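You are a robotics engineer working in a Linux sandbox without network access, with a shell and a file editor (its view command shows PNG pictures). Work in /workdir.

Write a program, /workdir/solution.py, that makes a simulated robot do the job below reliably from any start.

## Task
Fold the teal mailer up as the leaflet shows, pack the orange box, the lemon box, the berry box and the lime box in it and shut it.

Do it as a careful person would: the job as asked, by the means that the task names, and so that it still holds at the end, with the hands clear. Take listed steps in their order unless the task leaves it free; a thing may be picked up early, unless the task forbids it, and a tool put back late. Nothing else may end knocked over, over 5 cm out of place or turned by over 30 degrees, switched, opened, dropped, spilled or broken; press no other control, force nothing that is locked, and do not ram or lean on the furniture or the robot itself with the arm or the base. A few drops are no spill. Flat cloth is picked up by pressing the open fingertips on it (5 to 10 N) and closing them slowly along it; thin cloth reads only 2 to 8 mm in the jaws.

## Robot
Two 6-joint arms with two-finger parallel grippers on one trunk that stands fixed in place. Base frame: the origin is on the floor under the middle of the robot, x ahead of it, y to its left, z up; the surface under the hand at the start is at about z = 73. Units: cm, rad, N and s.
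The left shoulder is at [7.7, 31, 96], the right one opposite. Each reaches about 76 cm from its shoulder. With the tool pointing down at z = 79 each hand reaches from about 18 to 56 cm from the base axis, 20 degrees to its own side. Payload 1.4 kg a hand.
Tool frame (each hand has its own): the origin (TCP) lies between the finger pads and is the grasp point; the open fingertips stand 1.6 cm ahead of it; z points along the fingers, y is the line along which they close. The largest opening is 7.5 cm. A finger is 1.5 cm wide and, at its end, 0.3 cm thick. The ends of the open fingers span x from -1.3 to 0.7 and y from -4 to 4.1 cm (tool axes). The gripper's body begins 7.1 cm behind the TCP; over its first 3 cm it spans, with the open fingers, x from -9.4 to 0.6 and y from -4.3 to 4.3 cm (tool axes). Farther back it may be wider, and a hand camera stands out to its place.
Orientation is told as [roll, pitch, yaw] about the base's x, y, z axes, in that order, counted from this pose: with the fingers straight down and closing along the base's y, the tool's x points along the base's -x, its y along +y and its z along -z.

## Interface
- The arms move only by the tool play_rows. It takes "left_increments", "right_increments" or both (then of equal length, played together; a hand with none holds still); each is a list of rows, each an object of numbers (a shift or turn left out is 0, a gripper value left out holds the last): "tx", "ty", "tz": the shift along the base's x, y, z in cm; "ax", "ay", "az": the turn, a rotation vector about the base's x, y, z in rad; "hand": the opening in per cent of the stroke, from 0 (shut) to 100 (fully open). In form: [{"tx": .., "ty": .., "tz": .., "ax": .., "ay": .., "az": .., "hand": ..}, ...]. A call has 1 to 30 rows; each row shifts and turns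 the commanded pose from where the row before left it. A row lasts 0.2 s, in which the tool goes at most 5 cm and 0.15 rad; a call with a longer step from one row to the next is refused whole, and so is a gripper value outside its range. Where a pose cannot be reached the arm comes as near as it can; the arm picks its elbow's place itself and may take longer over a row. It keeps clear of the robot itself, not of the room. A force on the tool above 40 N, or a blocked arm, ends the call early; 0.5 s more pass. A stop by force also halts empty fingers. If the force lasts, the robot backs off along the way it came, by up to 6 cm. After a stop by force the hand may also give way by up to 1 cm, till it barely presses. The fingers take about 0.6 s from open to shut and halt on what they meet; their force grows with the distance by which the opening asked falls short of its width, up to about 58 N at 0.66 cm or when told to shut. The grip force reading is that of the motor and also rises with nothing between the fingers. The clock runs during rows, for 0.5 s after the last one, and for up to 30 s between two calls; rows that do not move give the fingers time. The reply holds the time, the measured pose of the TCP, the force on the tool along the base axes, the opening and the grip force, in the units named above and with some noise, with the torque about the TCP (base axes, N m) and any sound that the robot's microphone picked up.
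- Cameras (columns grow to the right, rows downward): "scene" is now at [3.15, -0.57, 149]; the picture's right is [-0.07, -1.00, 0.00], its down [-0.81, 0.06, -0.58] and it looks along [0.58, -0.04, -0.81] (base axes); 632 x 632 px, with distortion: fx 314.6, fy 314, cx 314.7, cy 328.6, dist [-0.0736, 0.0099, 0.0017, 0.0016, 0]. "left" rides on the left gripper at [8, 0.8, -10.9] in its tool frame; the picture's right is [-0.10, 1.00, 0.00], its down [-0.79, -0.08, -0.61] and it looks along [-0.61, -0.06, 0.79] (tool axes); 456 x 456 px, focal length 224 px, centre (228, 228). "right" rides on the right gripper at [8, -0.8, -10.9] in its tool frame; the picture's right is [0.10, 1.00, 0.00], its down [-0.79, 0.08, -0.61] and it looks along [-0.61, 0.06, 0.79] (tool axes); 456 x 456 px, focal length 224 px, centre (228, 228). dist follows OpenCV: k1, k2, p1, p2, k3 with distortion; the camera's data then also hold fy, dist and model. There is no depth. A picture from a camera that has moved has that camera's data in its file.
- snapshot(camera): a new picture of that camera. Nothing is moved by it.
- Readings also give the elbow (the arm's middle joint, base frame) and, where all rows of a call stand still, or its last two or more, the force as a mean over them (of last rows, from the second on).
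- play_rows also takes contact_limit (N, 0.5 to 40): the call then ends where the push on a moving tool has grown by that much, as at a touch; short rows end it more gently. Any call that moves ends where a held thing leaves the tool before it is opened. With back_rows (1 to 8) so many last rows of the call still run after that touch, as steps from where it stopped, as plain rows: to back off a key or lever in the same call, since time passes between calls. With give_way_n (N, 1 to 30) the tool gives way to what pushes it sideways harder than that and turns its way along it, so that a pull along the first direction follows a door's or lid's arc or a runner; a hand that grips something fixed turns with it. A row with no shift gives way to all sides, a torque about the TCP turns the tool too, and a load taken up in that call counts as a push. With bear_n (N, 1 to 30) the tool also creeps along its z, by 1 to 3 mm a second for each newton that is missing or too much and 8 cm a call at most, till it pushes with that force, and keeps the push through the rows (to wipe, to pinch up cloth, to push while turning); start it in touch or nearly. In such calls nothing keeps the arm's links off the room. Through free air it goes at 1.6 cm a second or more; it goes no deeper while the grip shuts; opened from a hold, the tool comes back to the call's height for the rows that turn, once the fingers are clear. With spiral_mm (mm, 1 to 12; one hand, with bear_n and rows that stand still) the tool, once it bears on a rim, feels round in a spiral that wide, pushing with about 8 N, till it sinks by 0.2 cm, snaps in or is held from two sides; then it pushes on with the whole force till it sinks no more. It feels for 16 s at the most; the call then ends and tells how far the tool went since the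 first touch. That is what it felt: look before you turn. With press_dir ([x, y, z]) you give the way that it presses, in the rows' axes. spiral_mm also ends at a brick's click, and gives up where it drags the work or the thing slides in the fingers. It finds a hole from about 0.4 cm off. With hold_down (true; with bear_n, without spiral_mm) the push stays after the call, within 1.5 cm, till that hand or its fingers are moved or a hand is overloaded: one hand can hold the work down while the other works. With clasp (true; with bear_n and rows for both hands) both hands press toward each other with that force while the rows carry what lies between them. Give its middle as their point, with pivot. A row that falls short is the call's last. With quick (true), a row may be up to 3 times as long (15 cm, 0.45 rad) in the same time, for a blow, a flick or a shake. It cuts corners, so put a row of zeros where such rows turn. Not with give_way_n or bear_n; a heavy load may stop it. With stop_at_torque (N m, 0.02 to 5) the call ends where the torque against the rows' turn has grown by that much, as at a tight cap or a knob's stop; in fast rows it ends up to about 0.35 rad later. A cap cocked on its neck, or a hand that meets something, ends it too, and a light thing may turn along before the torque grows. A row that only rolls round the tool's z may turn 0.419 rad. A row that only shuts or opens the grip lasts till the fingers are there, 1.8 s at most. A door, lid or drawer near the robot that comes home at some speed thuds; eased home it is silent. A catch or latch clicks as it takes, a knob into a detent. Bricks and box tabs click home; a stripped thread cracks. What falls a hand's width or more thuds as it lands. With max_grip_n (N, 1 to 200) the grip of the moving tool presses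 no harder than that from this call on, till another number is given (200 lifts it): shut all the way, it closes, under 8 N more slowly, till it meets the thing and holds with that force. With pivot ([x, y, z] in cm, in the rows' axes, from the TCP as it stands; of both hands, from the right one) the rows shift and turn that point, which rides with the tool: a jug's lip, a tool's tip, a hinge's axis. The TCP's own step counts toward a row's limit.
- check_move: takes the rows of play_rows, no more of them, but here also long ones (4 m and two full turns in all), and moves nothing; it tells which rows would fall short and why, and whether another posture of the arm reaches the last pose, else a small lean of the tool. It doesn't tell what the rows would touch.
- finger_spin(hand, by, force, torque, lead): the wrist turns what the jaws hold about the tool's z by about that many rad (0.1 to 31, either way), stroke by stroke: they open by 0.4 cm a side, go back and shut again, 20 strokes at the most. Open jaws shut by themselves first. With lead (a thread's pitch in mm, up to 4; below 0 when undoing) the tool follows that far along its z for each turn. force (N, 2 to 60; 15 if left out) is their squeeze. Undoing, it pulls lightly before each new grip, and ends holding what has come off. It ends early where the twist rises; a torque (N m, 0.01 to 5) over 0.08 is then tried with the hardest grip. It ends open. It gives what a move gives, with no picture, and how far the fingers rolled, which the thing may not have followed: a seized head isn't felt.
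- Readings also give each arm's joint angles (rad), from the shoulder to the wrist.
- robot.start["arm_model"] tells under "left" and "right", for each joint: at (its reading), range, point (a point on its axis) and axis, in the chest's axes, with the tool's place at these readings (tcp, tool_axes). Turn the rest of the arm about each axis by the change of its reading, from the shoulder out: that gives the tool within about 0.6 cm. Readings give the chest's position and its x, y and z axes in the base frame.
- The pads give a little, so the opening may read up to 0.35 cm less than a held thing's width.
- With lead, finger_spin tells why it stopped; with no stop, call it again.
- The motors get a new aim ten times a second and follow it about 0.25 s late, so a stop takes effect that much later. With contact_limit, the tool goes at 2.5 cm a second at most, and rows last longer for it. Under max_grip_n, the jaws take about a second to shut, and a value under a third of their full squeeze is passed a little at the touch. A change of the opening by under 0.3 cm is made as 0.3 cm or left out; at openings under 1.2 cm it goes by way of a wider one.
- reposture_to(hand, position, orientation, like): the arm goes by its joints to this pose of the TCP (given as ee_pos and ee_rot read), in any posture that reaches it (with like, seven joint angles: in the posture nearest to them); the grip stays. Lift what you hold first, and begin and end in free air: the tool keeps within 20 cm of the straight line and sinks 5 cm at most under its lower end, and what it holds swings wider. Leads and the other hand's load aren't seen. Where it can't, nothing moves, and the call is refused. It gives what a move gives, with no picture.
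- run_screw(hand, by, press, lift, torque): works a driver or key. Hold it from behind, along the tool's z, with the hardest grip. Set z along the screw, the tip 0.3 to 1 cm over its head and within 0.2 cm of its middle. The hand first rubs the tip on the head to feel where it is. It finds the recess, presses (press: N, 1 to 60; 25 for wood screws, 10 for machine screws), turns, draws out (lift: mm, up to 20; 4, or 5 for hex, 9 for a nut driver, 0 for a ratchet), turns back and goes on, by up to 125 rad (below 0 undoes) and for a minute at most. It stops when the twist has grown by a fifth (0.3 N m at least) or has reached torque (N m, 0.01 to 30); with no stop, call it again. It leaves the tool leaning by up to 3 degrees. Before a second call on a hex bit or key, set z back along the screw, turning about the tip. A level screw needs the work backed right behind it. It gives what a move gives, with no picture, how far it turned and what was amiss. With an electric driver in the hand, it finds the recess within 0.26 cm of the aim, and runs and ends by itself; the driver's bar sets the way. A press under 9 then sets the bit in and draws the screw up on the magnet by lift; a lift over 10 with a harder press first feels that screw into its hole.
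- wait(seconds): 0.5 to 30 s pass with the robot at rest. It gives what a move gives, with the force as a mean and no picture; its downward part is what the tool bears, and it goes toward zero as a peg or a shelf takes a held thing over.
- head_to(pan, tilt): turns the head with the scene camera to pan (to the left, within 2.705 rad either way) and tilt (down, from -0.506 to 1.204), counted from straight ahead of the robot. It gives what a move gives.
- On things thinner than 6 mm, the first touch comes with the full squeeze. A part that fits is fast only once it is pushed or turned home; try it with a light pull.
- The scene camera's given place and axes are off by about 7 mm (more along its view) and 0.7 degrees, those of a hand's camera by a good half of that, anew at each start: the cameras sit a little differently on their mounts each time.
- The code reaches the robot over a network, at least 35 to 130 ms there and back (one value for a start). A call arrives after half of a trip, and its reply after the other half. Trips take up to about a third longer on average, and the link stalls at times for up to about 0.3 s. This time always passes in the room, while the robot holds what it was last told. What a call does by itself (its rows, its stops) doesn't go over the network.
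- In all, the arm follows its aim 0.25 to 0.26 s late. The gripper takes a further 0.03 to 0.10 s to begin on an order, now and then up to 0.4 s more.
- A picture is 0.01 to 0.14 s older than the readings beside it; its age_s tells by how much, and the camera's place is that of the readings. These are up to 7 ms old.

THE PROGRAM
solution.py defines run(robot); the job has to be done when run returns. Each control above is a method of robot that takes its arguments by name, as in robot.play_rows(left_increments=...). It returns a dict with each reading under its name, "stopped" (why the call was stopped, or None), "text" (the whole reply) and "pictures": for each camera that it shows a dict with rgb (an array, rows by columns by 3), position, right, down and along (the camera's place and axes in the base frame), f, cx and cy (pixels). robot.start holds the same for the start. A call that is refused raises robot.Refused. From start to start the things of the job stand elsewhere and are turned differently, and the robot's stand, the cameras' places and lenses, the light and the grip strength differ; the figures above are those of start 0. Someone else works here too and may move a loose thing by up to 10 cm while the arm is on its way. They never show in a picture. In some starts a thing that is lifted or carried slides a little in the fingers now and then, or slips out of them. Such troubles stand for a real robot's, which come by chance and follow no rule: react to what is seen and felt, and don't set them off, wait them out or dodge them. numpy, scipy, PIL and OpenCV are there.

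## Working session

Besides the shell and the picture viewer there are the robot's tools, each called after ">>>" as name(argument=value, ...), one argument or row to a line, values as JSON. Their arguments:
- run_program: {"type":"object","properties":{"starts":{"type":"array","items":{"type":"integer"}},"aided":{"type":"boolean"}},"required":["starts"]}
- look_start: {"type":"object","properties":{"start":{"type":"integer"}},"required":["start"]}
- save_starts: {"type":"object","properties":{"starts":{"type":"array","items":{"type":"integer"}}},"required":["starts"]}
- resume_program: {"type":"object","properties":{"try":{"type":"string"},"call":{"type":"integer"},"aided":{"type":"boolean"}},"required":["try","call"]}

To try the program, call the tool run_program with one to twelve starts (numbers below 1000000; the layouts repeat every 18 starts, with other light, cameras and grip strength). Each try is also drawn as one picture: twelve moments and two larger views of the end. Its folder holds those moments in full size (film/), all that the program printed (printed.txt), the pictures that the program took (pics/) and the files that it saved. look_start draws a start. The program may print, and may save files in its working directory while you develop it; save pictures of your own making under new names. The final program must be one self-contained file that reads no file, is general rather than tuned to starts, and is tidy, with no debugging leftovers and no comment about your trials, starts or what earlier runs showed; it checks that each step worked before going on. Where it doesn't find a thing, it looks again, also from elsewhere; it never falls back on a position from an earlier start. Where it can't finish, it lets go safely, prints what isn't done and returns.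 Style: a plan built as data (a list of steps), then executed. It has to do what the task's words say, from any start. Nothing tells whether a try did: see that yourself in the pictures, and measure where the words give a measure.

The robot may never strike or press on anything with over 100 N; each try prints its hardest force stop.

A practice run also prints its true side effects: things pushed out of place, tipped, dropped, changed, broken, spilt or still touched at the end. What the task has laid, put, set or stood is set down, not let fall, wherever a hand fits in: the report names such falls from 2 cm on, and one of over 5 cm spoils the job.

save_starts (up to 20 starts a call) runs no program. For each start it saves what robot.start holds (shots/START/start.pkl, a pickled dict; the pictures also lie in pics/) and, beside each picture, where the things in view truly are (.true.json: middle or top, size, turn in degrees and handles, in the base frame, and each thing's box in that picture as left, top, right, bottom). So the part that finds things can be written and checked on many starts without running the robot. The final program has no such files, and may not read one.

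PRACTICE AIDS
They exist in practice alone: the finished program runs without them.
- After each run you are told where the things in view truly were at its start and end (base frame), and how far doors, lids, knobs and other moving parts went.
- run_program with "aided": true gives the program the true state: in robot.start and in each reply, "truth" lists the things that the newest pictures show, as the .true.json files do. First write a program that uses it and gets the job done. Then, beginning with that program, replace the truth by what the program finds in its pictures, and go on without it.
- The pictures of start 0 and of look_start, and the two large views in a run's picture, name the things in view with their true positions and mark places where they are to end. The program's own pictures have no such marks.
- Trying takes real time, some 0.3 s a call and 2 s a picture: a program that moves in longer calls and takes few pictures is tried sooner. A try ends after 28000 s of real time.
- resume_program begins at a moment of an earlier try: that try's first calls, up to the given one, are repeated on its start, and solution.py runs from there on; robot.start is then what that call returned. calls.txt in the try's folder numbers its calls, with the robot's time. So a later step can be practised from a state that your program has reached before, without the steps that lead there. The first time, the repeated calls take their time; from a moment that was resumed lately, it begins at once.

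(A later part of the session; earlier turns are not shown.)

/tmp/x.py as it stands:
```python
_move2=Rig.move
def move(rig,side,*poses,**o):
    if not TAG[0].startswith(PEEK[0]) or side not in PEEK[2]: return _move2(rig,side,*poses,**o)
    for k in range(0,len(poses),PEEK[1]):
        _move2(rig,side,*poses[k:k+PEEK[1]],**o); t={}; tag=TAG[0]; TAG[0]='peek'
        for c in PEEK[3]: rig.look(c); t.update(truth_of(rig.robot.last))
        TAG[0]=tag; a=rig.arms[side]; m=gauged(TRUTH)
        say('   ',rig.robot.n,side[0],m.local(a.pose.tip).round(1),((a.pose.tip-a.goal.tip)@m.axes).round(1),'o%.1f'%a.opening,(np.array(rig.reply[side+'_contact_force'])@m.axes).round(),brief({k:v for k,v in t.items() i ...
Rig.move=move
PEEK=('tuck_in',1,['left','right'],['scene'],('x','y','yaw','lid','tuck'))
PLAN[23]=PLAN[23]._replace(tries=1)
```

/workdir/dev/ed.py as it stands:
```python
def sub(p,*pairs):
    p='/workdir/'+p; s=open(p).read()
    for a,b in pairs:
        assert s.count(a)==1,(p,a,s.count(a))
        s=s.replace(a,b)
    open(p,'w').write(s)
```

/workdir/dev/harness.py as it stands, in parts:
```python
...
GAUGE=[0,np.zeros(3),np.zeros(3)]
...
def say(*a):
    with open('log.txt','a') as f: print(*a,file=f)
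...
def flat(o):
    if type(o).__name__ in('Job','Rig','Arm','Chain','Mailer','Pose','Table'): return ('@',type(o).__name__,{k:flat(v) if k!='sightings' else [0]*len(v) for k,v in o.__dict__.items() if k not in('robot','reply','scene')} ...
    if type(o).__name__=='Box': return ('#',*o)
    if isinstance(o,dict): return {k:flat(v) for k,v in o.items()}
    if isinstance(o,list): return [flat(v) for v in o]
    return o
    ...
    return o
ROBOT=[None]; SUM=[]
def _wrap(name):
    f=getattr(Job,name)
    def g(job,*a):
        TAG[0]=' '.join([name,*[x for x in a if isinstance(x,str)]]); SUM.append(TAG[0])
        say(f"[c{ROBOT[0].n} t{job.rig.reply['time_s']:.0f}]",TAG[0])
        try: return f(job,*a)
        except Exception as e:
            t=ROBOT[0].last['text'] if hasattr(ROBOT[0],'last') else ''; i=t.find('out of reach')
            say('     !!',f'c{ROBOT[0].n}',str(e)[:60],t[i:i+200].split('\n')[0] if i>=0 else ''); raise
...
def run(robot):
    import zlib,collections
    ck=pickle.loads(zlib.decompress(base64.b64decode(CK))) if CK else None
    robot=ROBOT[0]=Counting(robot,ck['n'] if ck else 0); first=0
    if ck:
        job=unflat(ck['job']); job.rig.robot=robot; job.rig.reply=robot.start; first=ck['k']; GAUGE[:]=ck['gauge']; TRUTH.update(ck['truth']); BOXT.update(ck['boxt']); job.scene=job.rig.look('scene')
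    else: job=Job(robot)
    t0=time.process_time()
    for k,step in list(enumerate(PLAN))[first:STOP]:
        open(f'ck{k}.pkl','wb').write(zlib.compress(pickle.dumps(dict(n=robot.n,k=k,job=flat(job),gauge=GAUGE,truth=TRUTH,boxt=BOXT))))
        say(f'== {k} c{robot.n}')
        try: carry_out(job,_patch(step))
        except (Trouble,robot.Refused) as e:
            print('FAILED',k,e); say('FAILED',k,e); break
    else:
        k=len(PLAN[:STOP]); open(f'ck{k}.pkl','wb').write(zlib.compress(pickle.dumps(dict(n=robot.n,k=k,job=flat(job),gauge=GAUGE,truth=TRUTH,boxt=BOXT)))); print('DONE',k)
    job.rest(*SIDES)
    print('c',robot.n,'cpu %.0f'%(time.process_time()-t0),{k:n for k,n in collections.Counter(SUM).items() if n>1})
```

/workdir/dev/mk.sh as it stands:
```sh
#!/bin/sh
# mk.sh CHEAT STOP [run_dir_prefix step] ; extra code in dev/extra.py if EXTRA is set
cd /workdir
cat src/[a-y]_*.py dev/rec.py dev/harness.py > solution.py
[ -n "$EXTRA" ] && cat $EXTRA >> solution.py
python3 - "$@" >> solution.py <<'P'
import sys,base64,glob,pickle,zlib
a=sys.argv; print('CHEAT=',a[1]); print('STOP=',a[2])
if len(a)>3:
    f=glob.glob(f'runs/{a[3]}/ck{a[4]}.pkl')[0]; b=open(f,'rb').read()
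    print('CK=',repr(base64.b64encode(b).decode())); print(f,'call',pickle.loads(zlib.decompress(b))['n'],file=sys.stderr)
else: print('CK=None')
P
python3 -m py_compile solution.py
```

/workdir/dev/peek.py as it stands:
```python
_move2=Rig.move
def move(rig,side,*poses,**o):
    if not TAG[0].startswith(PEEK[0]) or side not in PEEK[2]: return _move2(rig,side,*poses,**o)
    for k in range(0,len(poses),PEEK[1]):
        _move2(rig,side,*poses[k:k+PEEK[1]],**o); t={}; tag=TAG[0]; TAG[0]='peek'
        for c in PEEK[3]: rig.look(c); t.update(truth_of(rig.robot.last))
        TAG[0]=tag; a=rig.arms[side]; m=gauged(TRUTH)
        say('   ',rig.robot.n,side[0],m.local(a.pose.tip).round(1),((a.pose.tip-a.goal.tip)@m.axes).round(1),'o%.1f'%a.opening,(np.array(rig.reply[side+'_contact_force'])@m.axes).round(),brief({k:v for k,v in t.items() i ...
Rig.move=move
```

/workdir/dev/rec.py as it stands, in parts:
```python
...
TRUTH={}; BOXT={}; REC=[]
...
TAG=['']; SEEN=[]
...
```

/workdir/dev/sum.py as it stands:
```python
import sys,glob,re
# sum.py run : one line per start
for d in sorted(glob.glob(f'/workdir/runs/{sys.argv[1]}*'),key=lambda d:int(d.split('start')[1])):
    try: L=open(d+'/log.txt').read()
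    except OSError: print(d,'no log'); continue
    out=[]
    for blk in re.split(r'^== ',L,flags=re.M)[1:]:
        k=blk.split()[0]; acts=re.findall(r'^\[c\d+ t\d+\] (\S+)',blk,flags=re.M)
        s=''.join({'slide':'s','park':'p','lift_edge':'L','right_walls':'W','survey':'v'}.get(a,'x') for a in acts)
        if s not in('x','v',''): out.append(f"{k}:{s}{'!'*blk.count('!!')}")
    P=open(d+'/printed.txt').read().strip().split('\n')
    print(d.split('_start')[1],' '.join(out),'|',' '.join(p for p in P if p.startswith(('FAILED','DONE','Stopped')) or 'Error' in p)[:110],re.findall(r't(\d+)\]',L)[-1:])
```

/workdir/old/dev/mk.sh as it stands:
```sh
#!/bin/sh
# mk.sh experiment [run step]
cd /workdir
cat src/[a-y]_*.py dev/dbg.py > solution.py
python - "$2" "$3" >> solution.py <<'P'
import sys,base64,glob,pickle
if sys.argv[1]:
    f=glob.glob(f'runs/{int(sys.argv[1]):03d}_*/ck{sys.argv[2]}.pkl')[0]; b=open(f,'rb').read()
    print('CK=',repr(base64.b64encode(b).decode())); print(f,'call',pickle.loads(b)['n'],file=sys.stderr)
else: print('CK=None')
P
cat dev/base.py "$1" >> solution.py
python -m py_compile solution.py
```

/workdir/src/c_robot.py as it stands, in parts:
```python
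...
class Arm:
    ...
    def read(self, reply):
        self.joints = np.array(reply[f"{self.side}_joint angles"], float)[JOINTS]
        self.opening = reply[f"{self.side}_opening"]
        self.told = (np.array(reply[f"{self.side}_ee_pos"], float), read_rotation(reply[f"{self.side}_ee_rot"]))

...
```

>>> run_program(
  starts=[1,2,3,4,10,12],
  aided=true,
)

```text
start 1: the program ran to its end; ended at 1682 s after 890 calls; force stops 4, the hardest at 40 N; side effects: none; picture: runs/117_start1/film.png
truly, at the start (base frame, cm): teal mailer middle [48.8, 7.8, 73.1], turned -94.0 degrees; orange box middle [56.3, 28.3, 73.9], turned -66.0 degrees; teal mailer inside top [49.2, 7.7, 73.2], turned -94.0 degrees; lemon box middle [61.4, -24.0, 73.9], turned -153.0 degrees; berry box middle [65.8, 12.9, 74.1], turned -151.0 degrees; lime box middle [50.9, -29.8, 73.9], turned -26.0 degrees; teal mailer front wall middle [41.5, 8.3, 73.1], turned to -0.0 degrees (shut 90.0, open 0.0); teal mailer left front ear middle [42.4, 18.4, 73.1], turned to -0.0 degrees (shut 90.0, open 0.0); teal mailer right front ear middle [40.9, -1.8, 73.1], turned to -0.0 degrees (shut 90.0, open 0.0); teal mailer left outer wall middle [49.6, 18.5, 73.1], turned to 0.0 degrees (shut 90.0, open 0.0); teal mailer left wall top middle [49.8, 21.3, 73.1], turned to 0.0 degrees (shut 90.0, open 0.0); teal mailer right outer wall middle [48.1, -3.0, 73.1], turned to -0.0 degrees (shut 90.0, open 0.0); teal mailer left inner wall middle [50.0, 23.9, 73.1], turned to 0.0 degrees (shut 90.0, open 0.0); cracked liner middle [54.5, -49.0, 81.7], turned 90.0 degrees; flask cup middle [52.5, -65.0, 89.6], turned -90.0 degrees; teal mailer right wall top middle [47.9, -5.7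, 73.1], turned to -0.0 degrees (shut 90.0, open 0.0)
truly, at the end (base frame, cm): teal mailer middle [40.2, -1.1, 73.1], turned -85.0 degrees; orange box middle [37.6, 27.3, 73.9], turned 0.0 degrees; teal mailer inside top [40.6, -1.0, 73.2], turned -85.0 degrees; lemon box middle [37.3, -28.7, 73.9], turned 180.0 degrees; berry box middle [37.3, 34.0, 73.9], turned -179.0 degrees; lime box middle [37.8, -35.6, 73.9], turned 0.0 degrees; cracked liner middle [54.5, -49.0, 81.7], turned 90.0 degrees; flask cup middle [52.5, -65.0, 89.6], turned -90.0 degrees; mill crank middle [54.0, 50.3, 76.1], turned -90.0 degrees; teal mailer left inner wall middle [38.8, 14.5, 75.0], turned to 13.6 degrees (shut 90.0, open 0.0); teal mailer right lid wing middle [46.1, -9.9, 83.0], turned to 4.2 degrees (shut 90.0, open 0.0); flask casing middle [52.5, -65.0, 80.5], turned -90.0 degrees; teal mailer left lid wing middle [44.6, 8.6, 83.0], turned to -0.4 degrees (shut 90.0, open 0.0); teal mailer right wall top middle [40.9, -9.1, 78.1], turned to 81.7 degrees (shut 90.0, open 0.0); teal mailer left wall top middle [39.0, 12.4, 73.4], turned to 21.1 degrees (shut 90.0, open 0.0); teal mailer right front ear middle [38.1, -9.4, 75.5], turned to 89.4 degrees (shut 90.0, open 0.0)
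truly, parts that move: teal mailer front wall turns from 90 (shut) to 0 (open) degrees: -0 at the start, -0 to 147.7 on the way, 87.7 at the end; teal mailer left front ear turns from 90 (shut) to 0 (open) degrees: -0 at the start, -24.4 to 153.2 on the way, 89 at the end; teal mailer right front ear turns from 90 (shut) to 0 (open) degrees: -0 at the start, -24.4 to 153.4 on the way, 89.4 at the end; teal mailer left outer wall turns from 90 (shut) to 0 (open) degrees: 0 at the start, -1.7 to 14.7 on the way, 2.7 at the end; teal mailer left wall top turns from 90 (shut) to 0 (open) degrees: 0 at the start, -0.6 to 34.5 on the way, 21.1 at the end; teal mailer right outer wall turns from 90 (shut) to 0 (open) degrees: -0 at the start, -0.7 to 90.5 on the way, 89.5 at the end; teal mailer left inner wall turns from 90 (shut) to 0 (open) degrees: 0 at the start, -0.3 to 30.6 on the way, 13.6 at the end; teal mailer right wall top turns from 90 (shut) to 0 (open) degrees: -0 at the start, -0.1 to 94.4 on the way, 81.7 at the end
roll the right side over and latch it: a move was cut short: stopped in row 8 (right hand): the arm was blocked; the commanded pose is now the measured one
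roll the right side over and latch it: a pose was out of reach
roll the left side over and latch it: a move was cut short: stopped in row 2 (left hand): the force on the tool passed its limit at 40 N (the readings are from after the stop); the commanded pose is now the measured one
roll the left side over and latch it: a move was cut short: stopped in row 2 (left hand): the force on the tool passed its limit at 40 N (the readings are from after the stop); the commanded pose is now the measured one
roll the left side over and latch it: a move was cut short: stopped in row 2 (left hand): the force on the tool passed its limit at 40 N (the readings are from after the stop); the commanded pose is now the measured one
FAILED 14 could not roll the left side over and latch it
c 890 cpu 261 {'survey': 2, 'park': 4, 'slide first': 2, 'lift_edge front': 2, 'lift_edge right wing': 2, 'raise_back': 2, 'slide upright': 12, 'crease_ears right': 2, 'lift_edge right inner': 3, 'right_walls': 2, 'latch_side right': 2, 'lift_edge left inner': 2, 'latch_side left': 4}

start 2: the program ran to its end; ended at 1150 s after 572 calls; force stops 2, the hardest at 40 N; side effects: none; picture: runs/117_start2/film.png
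truly, at the start (base frame, cm): teal mailer middle [41.1, 14.9, 73.1], turned -100.0 degrees; orange box middle [40.6, 33.1, 74.1], turned -78.0 degrees; teal mailer inside top [41.5, 14.9, 73.2], turned -100.0 degrees; lemon box middle [56.2, -17.9, 73.9], turned -141.0 degrees; berry box middle [54.1, 40.4, 73.9], turned -19.0 degrees; lime box middle [45.2, -16.0, 73.9], turned -7.0 degrees; teal mailer left front ear middle [35.7, 26.2, 73.1], turned to -0.0 degrees (shut 90.0, open 0.0); teal mailer left wall top middle [43.4, 28.3, 73.1], turned to -0.0 degrees (shut 90.0, open 0.0); teal mailer left inner wall middle [43.8, 30.9, 73.1], turned to 0.0 degrees (shut 90.0, open 0.0); teal mailer left outer wall middle [42.9, 25.6, 73.1], turned to -0.0 degrees (shut 90.0, open 0.0); teal mailer right front ear middle [32.3, 6.2, 73.1], turned to 0.0 degrees (shut 90.0, open 0.0); teal mailer right inner wall middle [38.4, -1.0, 73.1], turned to -0.0 degrees (shut 90.0, open 0.0); teal mailer right wall top middle [38.8, 1.6, 73.1], turned to -0.0 degrees (shut 90.0, open 0.0); teal mailer front wall middle [33.8, 16.2, 73.1], turned to 0.0 degrees (shut 90.0, open 0.0); teal mailer right outer wall middle [39.3, 4.3, 73.1], turned to 0.0 degrees (shut 90.0, open 0.0); teal mailer left back ear middle [49.9, 23.7, 73.1], turned to 0.0 degrees (shut 90.0, open 0.0)
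truly, at the end (base frame, cm): teal mailer middle [35.7, 5.0, 77.8], turned -102.0 degrees; orange box middle [55.6, 30.1, 73.9], turned 1.0 degrees; teal mailer inside top [35.9, 4.9, 77.4], turned -102.0 degrees; lemon box middle [36.7, -25.9, 73.9], turned 179.0 degrees; berry box middle [54.1, 40.4, 73.9], turned -19.0 degrees; lime box middle [46.8, -25.8, 73.9], turned -1.0 degrees; flask cup middle [47.5, -55.0, 89.6], turned -90.0 degrees; cracked liner middle [49.5, -39.0, 81.7], turned 90.0 degrees; flask casing middle [47.5, -55.0, 80.5], turned -90.0 degrees; teal mailer left inner wall middle [39.1, 20.8, 77.8], turned to 0.4 degrees (shut 90.0, open 0.0); teal mailer left wall top middle [38.5, 18.2, 77.8], turned to 0.0 degrees (shut 90.0, open 0.0); teal mailer left front ear middle [39.0, 13.1, 82.2], turned to 74.1 degrees (shut 90.0, open 0.0); teal mailer left outer wall middle [37.9, 15.5, 77.8], turned to 1.1 degrees (shut 90.0, open 0.0); mill crank middle [49.0, 60.3, 76.1], turned -90.0 degrees; teal mailer right inner wall middle [39.3, -8.0, 79.8], turned to 23.9 degrees (shut 90.0, open 0.0); teal mailer front wall middle [36.2, 4.9, 83.9], turned to 71.4 degrees (shut 90.0, open 0.0)
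truly, parts that move: teal mailer left front ear turns from 90 (shut) to 0 (open) degrees: -0 at the start, -19.4 to 154.5 on the way, 74.1 at the end; teal mailer left wall top turns from 90 (shut) to 0 (open) degrees: -0 at the start, -0.5 to 0.4 on the way, 0 at the end; teal mailer left inner wall turns from 90 (shut) to 0 (open) degrees: 0 at the start, 0 to 0.9 on the way, 0.4 at the end; teal mailer left outer wall turns from 90 (shut) to 0 (open) degrees: -0 at the start, -1.4 to 1.3 on the way, 1.1 at the end; teal mailer right front ear turns from 90 (shut) to 0 (open) degrees: 0 at the start, -19.4 to 151.5 on the way, 78.7 at the end; teal mailer right inner wall turns from 90 (shut) to 0 (open) degrees: -0 at the start, -0 to 107.5 on the way, 23.9 at the end; teal mailer right wall top turns from 90 (shut) to 0 (open) degrees: -0 at the start, -0.1 to 94.3 on the way, 19.3 at the end; teal mailer front wall turns from 90 (shut) to 0 (open) degrees: 0 at the start, 0 to 145.9 on the way, 71.4 at the end
roll the right side over and latch it: a move was cut short: stopped in row 8 (right hand): the force on the tool passed its limit at 40 N (the readings are from after the stop); the commanded pose is now the measured one
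roll the right side over and latch it: a move was cut short: stopped in row 8 (right hand): the arm was blocked; the commanded pose is now the measured one
roll the right side over and latch it: a move was cut short: stopped in row 5 (right hand): the force on the tool passed its limit at 40 N (the readings are from after the stop); the commanded pose is now the measured one
FAILED 13 could not roll the right side over and latch it
c 572 cpu 183 {'survey': 2, 'park': 3, 'slide first': 3, 'lift_edge front': 2, 'slide upright': 3, 'right_walls': 4, 'latch_side right': 4}

start 3: the program ran to its end; ended at 1243 s after 628 calls; force stops 2, the hardest at 40 N; side effects: none; picture: runs/117_start3/film.png
truly, at the start (base frame, cm): teal mailer middle [43.3, -1.9, 73.1], turned -56.0 degrees; orange box middle [56.4, 30.6, 73.9], turned -11.0 degrees; teal mailer inside top [43.6, -1.6, 73.2], turned -56.0 degrees; lemon box middle [47.3, -26.7, 73.9], turned -168.0 degrees; berry box middle [69.2, 22.3, 73.9], turned 143.0 degrees; lime box middle [60.8, -21.5, 73.9], turned -82.0 degrees; teal mailer left inner wall middle [34.2, 11.5, 73.1], turned to -0.0 degrees (shut 90.0, open 0.0); teal mailer left wall top middle [35.7, 9.3, 73.1], turned to -0.0 degrees (shut 90.0, open 0.0); teal mailer left outer wall middle [37.2, 7.1, 73.1], turned to -0.0 degrees (shut 90.0, open 0.0); teal mailer left back ear middle [43.6, 10.6, 73.1], turned to 0.0 degrees (shut 90.0, open 0.0); teal mailer left front ear middle [31.6, 2.5, 73.1], turned to -0.0 degrees (shut 90.0, open 0.0); teal mailer left lid wing middle [50.4, 14.1, 73.1], turned to 0.0 degrees (shut 90.0, open 0.0); teal mailer front wall middle [37.2, -6.0, 73.1], turned to 0.0 degrees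 (shut 90.0, open 0.0); teal mailer back wall middle [49.4, 2.3, 73.1], turned to -0.0 degrees (shut 90.0, open 0.0); teal mailer lid middle [55.4, 6.4, 73.1], turned to -0.0 degrees (shut 90.0, open 0.0); teal mailer right front ear middle [43.0, -14.3, 73.1], turned to -0.0 degrees (shut 90.0, open 0.0)
truly, at the end (base frame, cm): teal mailer middle [38.6, 1.7, 73.1], turned -100.0 degrees; orange box middle [56.4, 30.6, 73.9], turned -11.0 degrees; teal mailer inside top [39.0, 1.6, 73.2], turned -100.0 degrees; lemon box middle [47.3, -26.7, 73.9], turned -168.0 degrees; berry box middle [38.5, 30.1, 73.9], turned -179.0 degrees; lime box middle [39.3, -31.5, 73.9], turned 1.0 degrees; flask cup middle [52.5, -60.0, 89.6], turned -90.0 degrees; cracked liner middle [54.5, -44.0, 81.7], turned 90.0 degrees; flask casing middle [52.5, -60.0, 80.5], turned -90.0 degrees; teal mailer left inner wall middle [41.5, 17.6, 73.7], turned to 1.1 degrees (shut 90.0, open 0.0); mill crank middle [54.0, 55.3, 76.1], turned -90.0 degrees; teal mailer right lid wing middle [42.9, -8.5, 83.0], turned to 2.2 degrees (shut 90.0, open 0.0); teal mailer right wall top middle [36.6, -9.7, 77.2], turned to 14.5 degrees (shut 90.0, open 0.0); teal mailer left wall top middle [41.0, 15.0, 73.4], turned to 1.0 degrees (shut 90.0, open 0.0); teal mailer right inner wall middle [36.9, -8.0, 79.0], turned to 72.6 degrees (shut 90.0, open 0.0); ring burr middle [48.5, 63.5, 74.3], turned -120.0 degrees
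truly, parts that move: teal mailer left inner wall turns from 90 (shut) to 0 (open) degrees: -0 at the start, -0 to 10.6 on the way, 1.1 at the end; teal mailer left wall top turns from 90 (shut) to 0 (open) degrees: -0 at the start, -0.6 to 6.5 on the way, 1 at the end; teal mailer left outer wall turns from 90 (shut) to 0 (open) degrees: -0 at the start, -14.2 to 14.6 on the way, 9.1 at the end; teal mailer left back ear turns from 90 (shut) to 0 (open) degrees: 0 at the start, -8.4 to 139.9 on the way, 81.6 at the end; teal mailer left front ear turns from 90 (shut) to 0 (open) degrees: -0 at the start, -22.1 to 149.1 on the way, 87.3 at the end; teal mailer left lid wing turns from 90 (shut) to 0 (open) degrees: 0 at the start, -0.1 to 0.2 on the way, 0 at the end; teal mailer front wall turns from 90 (shut) to 0 (open) degrees: 0 at the start, 0 to 146.9 on the way, 86.8 at the end; teal mailer back wall turns from 90 (shut) to 0 (open) degrees: -0 at the start, -0.1 to 144.6 on the way, 84.3 at the end
crease the front wall: a move was cut short: stopped in row 4 (right hand): the force on the tool passed its limit at 40 N (the readings are from after the stop); the commanded pose is now the measured one
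set the walls upright: a move was cut short: stopped in row 3 (left hand): the force on the tool passed its limit at 40 N (the readings are from after the stop); the commanded pose is now the measured one
roll the right side over and latch it: a move was cut short: stopped in row 8 (right hand): the arm was blocked; the commanded pose is now the measured one
slide the mailer to its place: a pose was out of reach
FAILED 13 could not roll the right side over and latch it
c 628 cpu 194 {'survey': 2, 'park': 2, 'lift_edge front': 2, 'slide upright': 5, 'crease_front': 3, 'right_walls': 4, 'latch_side right': 4}

start 4: the program ran to its end; ended at 1147 s after 565 calls; force stops 0; side effects: none; picture: runs/117_start4/film.png
truly, at the start (base frame, cm): teal mailer middle [41.3, -4.6, 73.1], turned -123.0 degrees; orange box middle [55.4, 28.7, 73.9], turned 22.0 degrees; teal mailer inside top [41.6, -4.9, 73.2], turned -123.0 degrees; berry box middle [67.8, 20.0, 73.9], turned -137.0 degrees; lime box middle [64.4, -16.7, 74.0], turned -178.0 degrees; teal mailer right front ear middle [29.7, -9.2, 73.1], turned to -0.0 degrees (shut 90.0, open 0.0); teal mailer right wall top middle [33.9, -16.0, 73.1], turned to -0.0 degrees (shut 90.0, open 0.0); teal mailer right outer wall middle [35.4, -13.7, 73.1], turned to -0.0 degrees (shut 90.0, open 0.0); teal mailer right inner wall middle [32.4, -18.2, 73.1], turned to -0.0 degrees (shut 90.0, open 0.0); teal mailer right back ear middle [41.8, -17.1, 73.1], turned to 0.0 degrees (shut 90.0, open 0.0); teal mailer front wall middle [35.1, -0.6, 73.1], turned to -0.0 degrees (shut 90.0, open 0.0); teal mailer back wall middle [47.5, -8.7, 73.1], turned to -0.0 degrees (shut 90.0, open 0.0); teal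 mailer right lid wing middle [48.7, -20.5, 73.1], turned to 0.0 degrees (shut 90.0, open 0.0); teal mailer lid middle [53.6, -12.7, 73.1], turned to -0.0 degrees (shut 90.0, open 0.0); teal mailer left front ear middle [40.8, 7.8, 73.1], turned to -0.0 degrees (shut 90.0, open 0.0); teal mailer left outer wall middle [47.2, 4.4, 73.1], turned to -0.0 degrees (shut 90.0, open 0.0)
truly, at the end (base frame, cm): teal mailer middle [41.2, 0.2, 73.1], turned -90.0 degrees; orange box middle [55.4, 28.7, 73.9], turned 22.0 degrees; teal mailer inside top [41.6, 0.2, 73.2], turned -90.0 degrees; lemon box middle [58.5, -27.0, 73.9], turned -8.0 degrees; berry box middle [74.1, 24.2, 73.9], turned -137.0 degrees; lime box middle [36.4, -27.3, 73.9], turned -180.0 degrees; flask cup middle [52.5, -60.0, 89.6], turned -90.0 degrees; cracked liner middle [54.5, -44.0, 81.7], turned 90.0 degrees; flask casing middle [52.5, -60.0, 80.5], turned -90.0 degrees; mill crank middle [54.0, 55.3, 76.1], turned -90.0 degrees; teal mailer left wall top middle [41.3, 11.6, 77.3], turned to 30.8 degrees (shut 90.0, open 0.0); teal mailer left lid wing middle [46.4, 9.4, 83.0], turned to 0.0 degrees (shut 90.0, open 0.0); ring burr middle [48.5, 63.5, 74.3], turned -120.0 degrees; teal mailer left inner wall middle [41.3, 9.3, 78.3], turned to 79.5 degrees (shut 90.0, open 0.0); teal mailer right lid wing middle [46.2, -9.1, 83.0], turned to 1.3 degrees (shut 90.0, open 0.0); teal mailer left outer wall middle [41.3, 10.0, 75.1], turned to 51.8 degrees (shut 90.0, open 0.0)
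truly, parts that move: teal mailer right front ear turns from 90 (shut) to 0 (open) degrees: -0 at the start, -10 to 154.5 on the way, 89.4 at the end; teal mailer right wall top turns from 90 (shut) to 0 (open) degrees: -0 at the start, -0.1 to 96.2 on the way, 90.1 at the end; teal mailer right outer wall turns from 90 (shut) to 0 (open) degrees: -0 at the start, -0.2 to 90.9 on the way, 89.4 at the end; teal mailer right inner wall turns from 90 (shut) to 0 (open) degrees: -0 at the start, -0 to 108.6 on the way, 89.1 at the end; teal mailer right back ear turns from 90 (shut) to 0 (open) degrees: 0 at the start, -5 to 142.6 on the way, 89.4 at the end; teal mailer front wall turns from 90 (shut) to 0 (open) degrees: -0 at the start, -0 to 142.4 on the way, 87.9 at the end; teal mailer back wall turns from 90 (shut) to 0 (open) degrees: -0 at the start, -0.1 to 141.8 on the way, 89.4 at the end; teal mailer right lid wing turns from 90 (shut) to 0 (open) degrees: 0 at the start, -20.4 to 42.2 on the way, 1.3 at the end
move the boxes aside: the berry box is not in the jaws
move the boxes aside: there is no room for the boxes
move the boxes aside: there is no room for the boxes
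move the boxes aside: there is no room for the boxes
move the boxes aside: there is no room for the boxes
move the boxes aside: there is no room for the boxes
move the boxes aside: there is no room for the boxes
move the boxes aside: there is no room for the boxes
move the boxes aside: there is no room for the boxes
FAILED 14 could not move the boxes aside
c 565 cpu 223 {'survey': 2, 'park': 10, 'slide first': 2, 'lift_edge front': 3, 'right_walls': 2, 'latch_side right': 2, 'lift_edge left inner': 3}

start 10: the program ran to its end; ended at 1395 s after 718 calls; force stops 3, the hardest at 40 N; side effects: none; picture: runs/117_start10/film.png
truly, at the start (base frame, cm): teal mailer middle [43.1, -2.2, 73.1], turned 40.0 degrees; orange box middle [62.1, 13.2, 73.9], turned -167.0 degrees; teal mailer inside top [42.9, -1.9, 73.2], turned 40.0 degrees; lemon box middle [56.5, -44.8, 73.9], turned 177.0 degrees; berry box middle [67.2, 22.1, 73.9], turned 8.0 degrees; lime box middle [53.9, -30.7, 73.9], turned -55.0 degrees; ring burr middle [43.5, 53.5, 74.3], turned -120.0 degrees; mill crank middle [49.0, 45.3, 76.1], turned -90.0 degrees; teal mailer left inner wall middle [30.7, -12.6, 73.1], turned to -0.0 degrees (shut 90.0, open 0.0); teal mailer left front ear middle [40.0, -14.3, 73.1], turned to -0.0 degrees (shut 90.0, open 0.0); teal mailer left wall top middle [32.8, -10.9, 73.1], turned to -0.0 degrees (shut 90.0, open 0.0); teal mailer left outer wall middle [34.9, -9.2, 73.1], turned to -0.0 degrees (shut 90.0, open 0.0); setting wheel middle [55.0, 48.3, 74.4], turned 90.0 degrees; domed thumb nut middle [55.0, 42.0, 75.0], turned 90.0 degrees; parts board middle [55.0, 45.0, 74.1], turned -90.0 degrees; mill spindle middle [61.0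, 48.5, 80.0], turned 90.0 degrees
truly, at the end (base frame, cm): teal mailer middle [41.0, -4.8, 73.1], turned -93.0 degrees; orange box middle [37.5, 24.1, 73.9], turned 179.0 degrees; teal mailer inside top [41.4, -4.9, 73.2], turned -93.0 degrees; lemon box middle [56.5, -44.8, 73.9], turned 177.0 degrees; berry box middle [67.2, 22.1, 73.9], turned 8.0 degrees; lime box middle [38.7, -32.7, 73.9], turned 0.0 degrees; cracked liner middle [49.5, -54.0, 81.7], turned 90.0 degrees; ring burr middle [43.5, 53.5, 74.3], turned -120.0 degrees; mill crank middle [49.0, 45.3, 76.1], turned -90.0 degrees; teal mailer right inner wall middle [40.4, -15.7, 79.8], turned to 41.9 degrees (shut 90.0, open 0.0); teal mailer right wall top middle [40.4, -16.3, 77.3], turned to 13.1 degrees (shut 90.0, open 0.0); teal mailer right lid wing middle [46.3, -14.4, 83.0], turned to 1.1 degrees (shut 90.0, open 0.0); flask cup middle [47.5, -70.0, 89.6], turned -90.0 degrees; domed thumb nut middle [55.0, 42.0, 75.0], turned 90.0 degrees; teal mailer right outer wall middle [40.4, -14.7, 75.1], turned to 51.8 degrees (shut 90.0, open 0.0); setting wheel middle [55.0, 48.3, 74.4], turned 90.0 degrees
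truly, parts that move: teal mailer left inner wall turns from 90 (shut) to 0 (open) degrees: -0 at the start, -0 to 0.8 on the way, 0.1 at the end; teal mailer left front ear turns from 90 (shut) to 0 (open) degrees: -0 at the start, -21.5 to 153.2 on the way, 89.7 at the end; teal mailer left wall top turns from 90 (shut) to 0 (open) degrees: -0 at the start, -0.8 to 0.3 on the way, -0.2 at the end; teal mailer left outer wall turns from 90 (shut) to 0 (open) degrees: -0 at the start, -1.5 to 1.6 on the way, 0.2 at the end; teal mailer tuck flap turns from 90 (shut) to 0 (open) degrees: -0 at the start, -0 to 0.8 on the way, 0.4 at the end; teal mailer right lid wing turns from 90 (shut) to 0 (open) degrees: 0 at the start, -20 to 46.4 on the way, 1.1 at the end; teal mailer back wall turns from 90 (shut) to 0 (open) degrees: -0 at the start, -0.3 to 144.2 on the way, 84.6 at the end; teal mailer lid turns from 90 (shut) to 0 (open) degrees: -0 at the start, -0 to 8.1 on the way, 0.1 at the end
crease the front wall: a move was cut short: stopped in row 4 (right hand): the force on the tool passed its limit at 40 N (the readings are from after the stop); the commanded pose is now the measured one
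crease the front wall: a move was cut short: stopped in row 4 (right hand): the force on the tool passed its limit at 40 N (the readings are from after the stop); the commanded pose is now the measured one
roll the right side over and latch it: a move was cut short: stopped in row 8 (right hand): the arm was blocked; the commanded pose is now the measured one
slide the mailer to its place: a pose was out of reach
set the walls upright: a move was cut short: stopped in row 3 (right hand): the force on the tool passed its limit at 40 N (the readings are from after the stop); the commanded pose is now the measured one
FAILED 13 could not roll the right side over and latch it
c 718 cpu 216 {'survey': 2, 'park': 2, 'slide first': 6, 'lift_edge front': 2, 'lift_edge right wing': 2, 'slide upright': 4, 'crease_front': 3, 'lift_edge right inner': 2, 'right_walls': 4, 'latch_side right': 4}

start 12: the program ran to its end; ended at 1637 s after 875 calls; force stops 0; side effects: none; picture: runs/117_start12/film.png
truly, at the start (base frame, cm): teal mailer middle [31.2, 6.3, 73.1], turned -92.0 degrees; orange box middle [33.1, 23.4, 74.1], turned -13.0 degrees; teal mailer inside top [31.6, 6.3, 73.2], turned -92.0 degrees; lemon box middle [41.0, -21.9, 73.9], turned -172.0 degrees; berry box middle [52.9, 13.2, 74.1], turned 14.0 degrees; lime box middle [37.4, -30.5, 73.9], turned 88.0 degrees; teal mailer left outer wall middle [31.6, 17.1, 73.1], turned to -0.0 degrees (shut 90.0, open 0.0); teal mailer right inner wall middle [30.5, -9.9, 73.1], turned to -0.0 degrees (shut 90.0, open 0.0); teal mailer left wall top middle [31.7, 19.8, 73.1], turned to -0.0 degrees (shut 90.0, open 0.0); teal mailer front wall middle [23.8, 6.6, 73.1], turned to -0.0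 degrees (shut 90.0, open 0.0); teal mailer back wall middle [38.6, 6.0, 73.1], turned to -0.0 degrees (shut 90.0, open 0.0); teal mailer left front ear middle [24.4, 16.7, 73.1], turned to -0.0 degrees (shut 90.0, open 0.0); teal mailer left back ear middle [38.8, 16.1, 73.1], turned to 0.0 degrees (shut 90.0, open 0.0); teal mailer right wall top middle [30.6, -7.2, 73.1], turned to -0.0 degrees (shut 90.0, open 0.0); teal mailer right back ear middle [38.0, -4.1, 73.1], turned to -0.0 degrees (shut 90.0, open 0.0); teal mailer left inner wall middle [31.9, 22.5, 73.1], turned to -0.0 degrees (shut 90.0, open 0.0)
truly, at the end (base frame, cm): teal mailer middle [40.7, -1.2, 73.1], turned -94.0 degrees; orange box middle [36.8, 29.7, 73.9], turned -1.0 degrees; teal mailer inside top [41.1, -1.2, 73.2], turned -94.0 degrees; lemon box middle [47.2, -34.4, 73.9], turned 179.0 degrees; berry box middle [47.3, 26.6, 73.9], turned -2.0 degrees; lime box middle [36.9, -28.7, 73.9], turned 179.0 degrees; cracked liner middle [39.5, -49.0, 81.7], turned 90.0 degrees; flask cup middle [37.5, -65.0, 89.6], turned -90.0 degrees; mill crank middle [39.0, 50.3, 76.1], turned -90.0 degrees; domed thumb nut middle [45.0, 47.0, 75.0], turned 90.0 degrees; ring burr middle [33.5, 58.5, 74.3], turned -120.0 degrees; flask casing middle [37.5, -65.0, 80.5], turned -90.0 degrees; parts board middle [45.0, 50.0, 74.1], turned -90.0 degrees; setting wheel middle [45.0, 53.3, 74.4], turned 90.0 degrees; mill spindle middle [51.0, 53.5, 80.0], turned 90.0 degrees; cone burr middle [51.0, 47.0, 75.1], turned 90.0 degrees
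truly, parts that move: teal mailer left outer wall turns from 90 (shut) to 0 (open) degrees: -0 at the start, -5.1 to 16 on the way, 0.7 at the end; teal mailer right inner wall turns from 90 (shut) to 0 (open) degrees: -0 at the start, -0.2 to 109.3 on the way, 63.4 at the end; teal mailer left wall top turns from 90 (shut) to 0 (open) degrees: -0 at the start, -0.8 to 3.3 on the way, -0.1 at the end; teal mailer front wall turns from 90 (shut) to 0 (open) degrees: -0 at the start, -0 to 145.7 on the way, 86.5 at the end; teal mailer back wall turns from 90 (shut) to 0 (open) degrees: -0 at the start, -0.2 to 144.3 on the way, 86.4 at the end; teal mailer left front ear turns from 90 (shut) to 0 (open) degrees: -0 at the start, -18.9 to 149.6 on the way, 61 at the end; teal mailer left back ear turns from 90 (shut) to 0 (open) degrees: 0 at the start, -7.8 to 147.7 on the way, 70.7 at the end; teal mailer right wall top turns from 90 (shut) to 0 (open) degrees: -0 at the start, -0.2 to 100.9 on the way, 26.9 at the end
move the boxes aside: the lemon box is not in the jaws
lift the right side's edge: a move was cut short: stopped in row 4 (right hand): the held thing left the tool; the commanded pose is now the measured one
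roll the right side over and latch it: a pose was out of reach
roll the right side over and latch it: a move was cut short: stopped in row 3 (right hand): the arm was blocked; the commanded pose is now the measured one
FAILED 13 could not roll the right side over and latch it
c 875 cpu 256 {'survey': 2, 'park': 7, 'lift_edge front': 2, 'slide upright': 16, 'crease_front': 2, 'crease_ears right': 2, 'lift_edge right inner': 2, 'right_walls': 4, 'latch_side right': 4}
```

```bash
cd /workdir; python3 dev/sum.py 117; for s in 1 2; do echo "#### $s"; sed -n '/^== 9/,$p' runs/117_start$s/log.txt | cut -c1-260 | head -60; done
```

```text
1 1:ppppss 4:LL 5:sLL 6:xx 8:s 10:xsx 13:LLLWxssssssssWx!! 14:sLLxxsxx!!! | FAILED 14 could not roll the left side over and latch it ['1614']
2 1:pppsss 4:LL 5:L 8:s 13:LWxWxsWxsWx!!! | FAILED 13 could not roll the right side over and latch it ['1091']
3 1:pps 4:LL 5:sL 8:s 9:xxsx! 13:LWxsWxWxssWx!!! | FAILED 13 could not roll the right side over and latch it ['1176']
4 1:ppss! 4:LLL 5:sL 8:s 13:LWxWx 14:LLLxpppppppp!!!!!!!! | FAILED 14 could not move the boxes aside ['1138']
10 1:ppssssss 4:LL 5:LL 8:s 9:xxx!! 13:LLWxsWxWxssWx!!! | FAILED 13 could not roll the right side over and latch it ['1315']
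12 1:ppppppps! 4:LL 5:L 8:s 9:xsx 10:xsx 13:LLWxWxssssssssssssWxsWx!!! | FAILED 13 could not roll the right side over and latch it ['1582']
#### 1
== 9 c289
[c289 t565] crease_front
     -> front=91 lfe=-12 rfe=1 rbe=-2 rr=-1 ri=-2 ERR rfe+11
== 10 c309
[c309 t611] crease_ears right
     -> front=89 back=76 lo=1 rfe=9 rbe=85 rw=44 x=42.5 yaw=-85 ERR 
[c331 t685] slide upright
     -> lr=-1 li=-1 lw=-0 x=42.0 y=-1.1 yaw=-89 ERR 
[c341 t701] crease_ears right
     -> front=80 back=74 tuck=3 lbe=-1 lw=2 rfe=87 rbe=83 ERR 
== 11 c360
[c360 t752] crease_ears left
     -> front=81 back=74 tuck=1 lfe=94 lbe=83 ERR 
== 12 c388
[c388 t833] flatten_wing
     -> back=83 tuck=4 rw=1 ERR 
== 13 c407
[c407 t869] lift_edge right inner
  o7.46 z-0.51 a0  o7.10 z-0.54 a0  o5.04 z-0.84 a0  o3.94 z-1.06 a0  o7.47 z0.36 a0     -> tuck=1 rr=-1 ri=-2 rw=-1 y=-1.4 ERR 
[c422 t896] lift_edge right inner
  o7.47 z-0.49 a0  o7.05 z-0.55 a0  o4.22 z-0.86 a-0  o7.50 z0.26 a-0     -> tuck=-1 rr=-2 ri=-2 y=-1.9 ERR 
[c436 t921] lift_edge right inner
  o7.50 z-0.54 a-0  o6.99 z-0.53 a1  o6.92 z-0.60 a10  o6.59 z-0.53 a17  o5.64 z-0.65 a8  o7.46 z-0.32 a8     -> front=77 back=82 lw=4 rfe=92 rbe=86 rr=3 ri=3 ERR ri-5
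[c455 t956] right_walls
     -> front=92 back=84 lfe=81 lbe=81 lw=0 rw=1 ERR lfe-9 ri-5
[c485 t1010] latch_side right
     STOP 515 stopped in row 8 (right hand): the arm was blocked; the comm ([39.27, -9.87, 75.24], [0.3, 0.1, 1.4], 0.62)
     !! c515 a move was cut short: stopped in row 8 (right hand): the arm 
     -> front=78 back=82 lid=-1 tuck=-2 lfe=73 lbe=80 lr=-0 li=-0 rbe=84 ro=52 rr=55 ri=55 rw=6 x=35.9 y=-4.8 yaw=-87 ERR rfe+4 rr+7 ri-7 x+0.3
[c522 t1078] slide upright
     -> front=76 back=80 lw=-2 rfe=88 rbe=81 rw=10 x=40.6 y=-1.3 yaw=-95 ERR rr+7 ri-7 rw+7 x+0.5 yaw+1.1
[c535 t1097] slide upright
     -> front=78 tuck=0 lfe=72 rfe=83 rbe=74 ro=50 rw=6 x=40.1 y=-0.9 yaw=-95 ERR rfe-6 rbe-11 rr+6 ri-8 x+0.3
[c548 t1114] slide upright
     -> front=80 rfe=81 rw=1 x=39.8 y=-0.8 yaw=-96 ERR rfe-8 rbe-11 rr+6 ri-8
[c561 t1132] slide upright
     -> rfe=77 x=39.8 y=-0.8 yaw=-96 ERR rfe-11 rbe-11 rr+6 ri-8
[c573 t1148] slide upright
     -> lfe=75 rfe=81 rbe=76 x=39.8 y=-0.8 yaw=-96 ERR rfe-7 rbe-8 rr+6 ri-8
[c586 t1166] slide upright
     -> lfe=78 lbe=82 x=39.8 y=-1.0 yaw=-96 ERR lfe+4 rfe-6 rbe-8 rr+6 ri-8
[c599 t1183] slide upright
     -> rfe=80 rbe=74 x=39.8 y=-1.0 yaw=-96 ERR lfe+4 rfe-8 rbe-10 rr+6 ri-8
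[c611 t1201] slide upright
     -> lfe=74 x=39.7 y=-1.0 yaw=-96 ERR rfe-8 rbe-10 rr+6 ri-8
[c624 t1218] right_walls
     -> front=88 back=85 lfe=72 lbe=85 rbe=78 rw=3 ERR rfe-8 rbe-6 rr+6 ri-8
[c654 t1271] latch_side right
     heard 674 click
     !! c674 a pose was out of reach out of reach, approached as far as the arm can: row 4 (row 4: the arm would meet the robot's body; short by 1.5 cm and 0.052 rad)
     STOP 675 stopped in row 1 (right hand): the force on the tool passed  ([39.2, 2.86, 74.53], [0.4, 0.0, 0.0], 2.0) ([36.24, -9.15, 74.86], [-0.7, -1.8, 2.6], 2.67)
     -> front=91 back=90 lid=-3 tuck=4 lfe=69 lbe=58 rfe=93 rbe=82 ro=89 rr=89 ri=89 rw=1 x=37.8 y=-3.9 yaw=-91 ERR rbe-8 x-0.3
== 14 c681
[c681 t1319] slide upright
     -> tuck=2 lfe=71 lbe=60 rfe=90 rbe=90 x=41.5 y=-0.8 yaw=-90 ERR yaw-1.0
[c697 t1344] lift_edge left inner
  o7.50 z-0.33 a0  o6.62 z-0.36 a0  o4.72 z-0.67 a0  o7.49 z0.21 a0     -> front=94 lfe=68 lr=1 li=1 y=-0.3 ERR lfe-5
[c711 t1367] lift_edge left inner
  o7.46 z-0.36 a0  o5.92 z-0.32 a-0  o5.36 z-0.55 a8  o5.30 z-0.48 a14  o4.84 z-0.65 a31  o7.46 z0.04 a14     -> lid=-1 tuck=-0 lfe=80 lr=6 li=6 lw=-3 y=-0.8 ERR lfe-10 lr+5 li-8
[c729 t1400] latch_side left
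#### 2
== 9 c217
[c217 t424] crease_front
     -> front=92 rfe=2 rbe=-2 ERR lfe+10 rfe+9
== 10 c235
[c235 t466] crease_ears right
     -> front=80 back=76 tuck=1 lfe=-8 rfe=93 rbe=87 ERR rbe+6
== 11 c262
[c262 t546] crease_ears left
     -> front=82 back=77 tuck=3 lfe=91 lbe=85 rfe=91 rbe=85 ERR rbe+4
== 12 c289
[c289 t626] flatten_wing
     -> back=85 lid=-0 tuck=1 lfe=94 lbe=91 lw=2 rw=-1 ERR 
== 13 c311
[c311 t663] lift_edge right inner
  o7.50 z-0.51 a0  o6.33 z-0.54 a1  o6.29 z-0.73 a8  o6.21 z-0.59 a14  o5.88 z-0.54 a23  o7.49 z0.08 a11     -> rfe=89 rbe=83 rr=6 ri=6 rw=-3 ERR rr+4 ri-5
[c329 t696] right_walls
     -> front=93 back=85 tuck=-2 lbe=93 lw=-0 rfe=92 ERR rr+4 ri-5
[c357 t747] latch_side right
     -> front=81 lfe=92 rfe=86 ro=50 rr=57 ri=59 ERR ri+7
[c390 t814] right_walls
     -> front=93 back=85 lw=2 rfe=84 rr=52 ri=54 rw=-1 ERR rfe-4
[c416 t864] latch_side right
     STOP 430 stopped in row 8 (right hand): the force on the tool passed  ([39.12, -6.64, 74.61], [-1.1, 0.5, 2.7], 0.62)
     !! c430 a move was cut short: stopped in row 8 (right hand): the for 
     -> front=81 back=79 lfe=77 lbe=89 lw=-2 rfe=80 ro=52 rr=57 ri=57 x=36.4 y=-0.6 yaw=-84 ERR rfe-8 rr+6
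[c437 t905] slide upright
     -> tuck=-4 lfe=75 rbe=78 rr=52 ri=52 rw=-3 x=41.7 y=1.4 yaw=-91 ERR rfe-7
[c450 t926] right_walls
     -> front=87 back=86 lbe=87 lw=0 rw=-1 ERR rfe-6
[c477 t977] latch_side right
     STOP 495 stopped in row 8 (right hand): the arm was blocked; the comm ([39.23, -4.69, 77.26], [0.5, 0.9, 0.1], 4.58)
     !! c495 a move was cut short: stopped in row 8 (right hand): the arm 
     -> lid=-1 tuck=0 lfe=75 lbe=90 lw=-3 rfe=82 ro=52 rr=44 ri=44 y=2.2 yaw=-94 ERR rfe-7 rr+19 ri-17
[c502 t1022] slide upright
     -> front=84 back=84 tuck=-2 lfe=72 rfe=84 rr=47 ri=47 x=40.9 y=2.2 yaw=-93 ERR rfe-5 rr+22 ri-14 x+0.3
[c513 t1039] right_walls
     -> front=88 back=86 lid=-0 rr=43 ri=43 rw=-4 ERR rfe-6 rr+19 ri-18 rw-5
[c543 t1091] latch_side right
     STOP 564 stopped in row 5 (right hand): the force on the tool passed  ([37.04, -6.38, 77.16], [0.7, 0.5, 0.5], 0.36)
     !! c564 a move was cut short: stopped in row 5 (right hand): the for out of reach, approached as far as the arm can: row 4 (row 4: the arm would meet the robot's body; short by 1.7 cm and 0.052 rad)
     -> front=90 back=94 lid=41 lbe=93 lo=14 lr=-13 lw=18 rbe=87 ro=91 rr=1 ri=1 rw=-26 x=43.0 y=-2.8 yaw=-111 ERR front+18 lbe+7 lo+12 lr-13 rfe+4 ro+45 rr-18 ri-23 x+6.5 y-7.5 yaw-8.7
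FAILED 13 could not roll the right side over and latch it
```

```bash
cd /workdir && python3 - <<'P'
exec(open('dev/ed.py').read())
sub('dev/harness.py',
("""        say(f"[c{ROBOT[0].n} t{job.rig.reply['time_s']:.0f}]",TAG[0])
""","""        say(f"[c{ROBOT[0].n} t{job.rig.reply['time_s']:.0f}]",TAG[0]); save(job,f'c{ROBOT[0].n}')
"""),
("ROBOT=[None]; SUM=[]\n","""ROBOT=[None]; SUM=[]; K=[0]; ONLY=None
def save(job,name):
    import zlib
    open(f'ck{name}.pkl','wb').write(zlib.compress(pickle.dumps(dict(n=ROBOT[0].n,k=K[0],job=flat(job),gauge=GAUGE,truth=TRUTH,boxt=BOXT))))
"""),
("""        open(f'ck{k}.pkl','wb').write(zlib.compress(pickle.dumps(dict(n=robot.n,k=k,job=flat(job),gauge=GAUGE,truth=TRUTH,boxt=BOXT))))
        say(f'== {k} c{robot.n}')
""","""        K[0]=k; save(job,k)
        if ONLY is not None and k==first: step=step._replace(needs=(),tries=ONLY) if ONLY>0 else step._replace(tries=-ONLY)
        say(f'== {k} c{robot.n}')
"""),
)
P
(cat dev/peek.py; echo "PEEK=('latch_side',5,['right'],['scene','left'],('x','y','yaw','right outer','right rim','right inner','front','back','right front ear','right back ear'))"; echo "ONLY=-1") > /tmp/x.py
EXTRA=/tmp/x.py sh dev/mk.sh 0 14 117_start2 13
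```

```text
runs/117_start2/ck13.pkl call 311
```

>>> resume_program(
  try="117_start2",
  call=311,
  aided=true,
)

```text
start 2: the program crashed; ended at 821 s after 131 calls; force stops 0; side effects: none; picture: runs/118_start2/film.png
truly, at the start (base frame, cm): teal mailer middle [41.1, 14.9, 73.1], turned -100.0 degrees; orange box middle [40.6, 33.1, 74.1], turned -78.0 degrees; teal mailer inside top [41.5, 14.9, 73.2], turned -100.0 degrees; lemon box middle [56.2, -17.9, 73.9], turned -141.0 degrees; berry box middle [54.1, 40.4, 73.9], turned -19.0 degrees; lime box middle [45.2, -16.0, 73.9], turned -7.0 degrees; teal mailer left front ear middle [35.7, 26.2, 73.1], turned to -0.0 degrees (shut 90.0, open 0.0); teal mailer left wall top middle [43.4, 28.3, 73.1], turned to -0.0 degrees (shut 90.0, open 0.0); teal mailer left inner wall middle [43.8, 30.9, 73.1], turned to 0.0 degrees (shut 90.0, open 0.0); teal mailer left outer wall middle [42.9, 25.6, 73.1], turned to -0.0 degrees (shut 90.0, open 0.0); teal mailer right front ear middle [32.3, 6.2, 73.1], turned to 0.0 degrees (shut 90.0, open 0.0); teal mailer right inner wall middle [38.4, -1.0, 73.1], turned to -0.0 degrees (shut 90.0, open 0.0); teal mailer right wall top middle [38.8, 1.6, 73.1], turned to -0.0 degrees (shut 90.0, open 0.0); teal mailer front wall middle [33.8, 16.2, 73.1], turned to 0.0 degrees (shut 90.0, open 0.0); teal mailer right outer wall middle [39.3, 4.3, 73.1], turned to 0.0 degrees (shut 90.0, open 0.0); teal mailer left back ear middle [49.9, 23.7, 73.1], turned to 0.0 degrees (shut 90.0, open 0.0)
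truly, at the end (base frame, cm): teal mailer middle [42.3, 1.2, 73.1], turned -93.0 degrees; orange box middle [55.6, 30.1, 73.9], turned 1.0 degrees; teal mailer inside top [42.7, 1.1, 73.2], turned -93.0 degrees; lemon box middle [36.7, -25.9, 73.9], turned 179.0 degrees; berry box middle [54.1, 40.4, 73.9], turned -19.0 degrees; lime box middle [46.8, -25.8, 73.9], turned -1.0 degrees; cracked liner middle [49.5, -39.0, 81.7], turned 90.0 degrees; flask cup middle [47.5, -55.0, 89.6], turned -90.0 degrees; flask casing middle [47.5, -55.0, 80.5], turned -90.0 degrees; teal mailer left lid wing middle [49.6, 10.1, 82.9], turned to 0.2 degrees (shut 90.0, open 0.0); teal mailer left inner wall middle [43.1, 17.3, 73.1], turned to 0.3 degrees (shut 90.0, open 0.0); teal mailer left wall top middle [43.0, 14.7, 73.1], turned to -0.3 degrees (shut 90.0, open 0.0); teal mailer right wall top middle [41.8, -10.2, 77.3], turned to 52.5 degrees (shut 90.0, open 0.0); teal mailer left front ear middle [39.5, 9.3, 75.8], turned to 91.1 degrees (shut 90.0, open 0.0); teal mailer right inner wall middle [41.9, -7.8, 78.2], turned to 58.2 degrees (shut 90.0, open 0.0); teal mailer right lid wing middle [48.7, -8.4, 82.9], turned to 0.6 degrees (shut 90.0, open 0.0)
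truly, parts that move: teal mailer left front ear turns from 90 (shut) to 0 (open) degrees: -0 at the start, -19.4 to 154.5 on the way, 91.1 at the end; teal mailer left wall top turns from 90 (shut) to 0 (open) degrees: -0 at the start, -0.5 to 0.4 on the way, -0.3 at the end; teal mailer left inner wall turns from 90 (shut) to 0 (open) degrees: 0 at the start, 0 to 0.9 on the way, 0.3 at the end; teal mailer left outer wall turns from 90 (shut) to 0 (open) degrees: -0 at the start, -1.4 to 0.3 on the way, 0.3 at the end; teal mailer right front ear turns from 90 (shut) to 0 (open) degrees: 0 at the start, -19.4 to 151.5 on the way, 85.8 at the end; teal mailer right inner wall turns from 90 (shut) to 0 (open) degrees: -0 at the start, -1 to 106.9 on the way, 58.2 at the end; teal mailer right wall top turns from 90 (shut) to 0 (open) degrees: -0 at the start, -0.3 to 95.1 on the way, 52.5 at the end; teal mailer front wall turns from 90 (shut) to 0 (open) degrees: 0 at the start, 0 to 145.9 on the way, 80.3 at the end
FAILED 13 could not roll the right side over and latch it
Traceback (most recent call last):
  File "solution.py", line 1949, in run
    job.rest(*SIDES)
    ~~~~~~~~^^^^^^^^
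  File "solution.py", line 1018, in rest
    self.wait_at({side: Pose([27, -41 * SIDES[side], 99], tool_axes(-135 * SIDES[side]), opening=STROKE, pace=None)
    ~~~~~~~~~~~~^^^^^^^^^^^^^^^^^^^^^^^^^^^^^^^^^^^^^^^^^^^^^^^^^^^^^^^^^^^^^^^^^^^^^^^^^^^^^^^^^^^^^^^^^^^^^^^^^^^
  File "solution.py", line 1014, in wait_at
    self.rig.move_both(poses, max_grip_n=FREE_GRIP)
    ~~~~~~~~~~~~~~~~~~^^^^^^^^^^^^^^^^^^^^^^^^^^^^^
  File "solution.py", line 849, in move_both
    self.play({side: self.arms[side].track(poses) for side, poses in paths.items()}, **options)
    ~~~~~~~~~^^^^^^^^^^^^^^^^^^^^^^^^^^^^^^^^^^^^^^^^^^^^^^^^^^^^^^^^^^^^^^^^^^^^^^^^^^^^^^^^^^
  File "solution.py", line 835, in play
    raise Trouble("a pose was out of reach")
<run_path>.Trouble: a pose was out of reach
```

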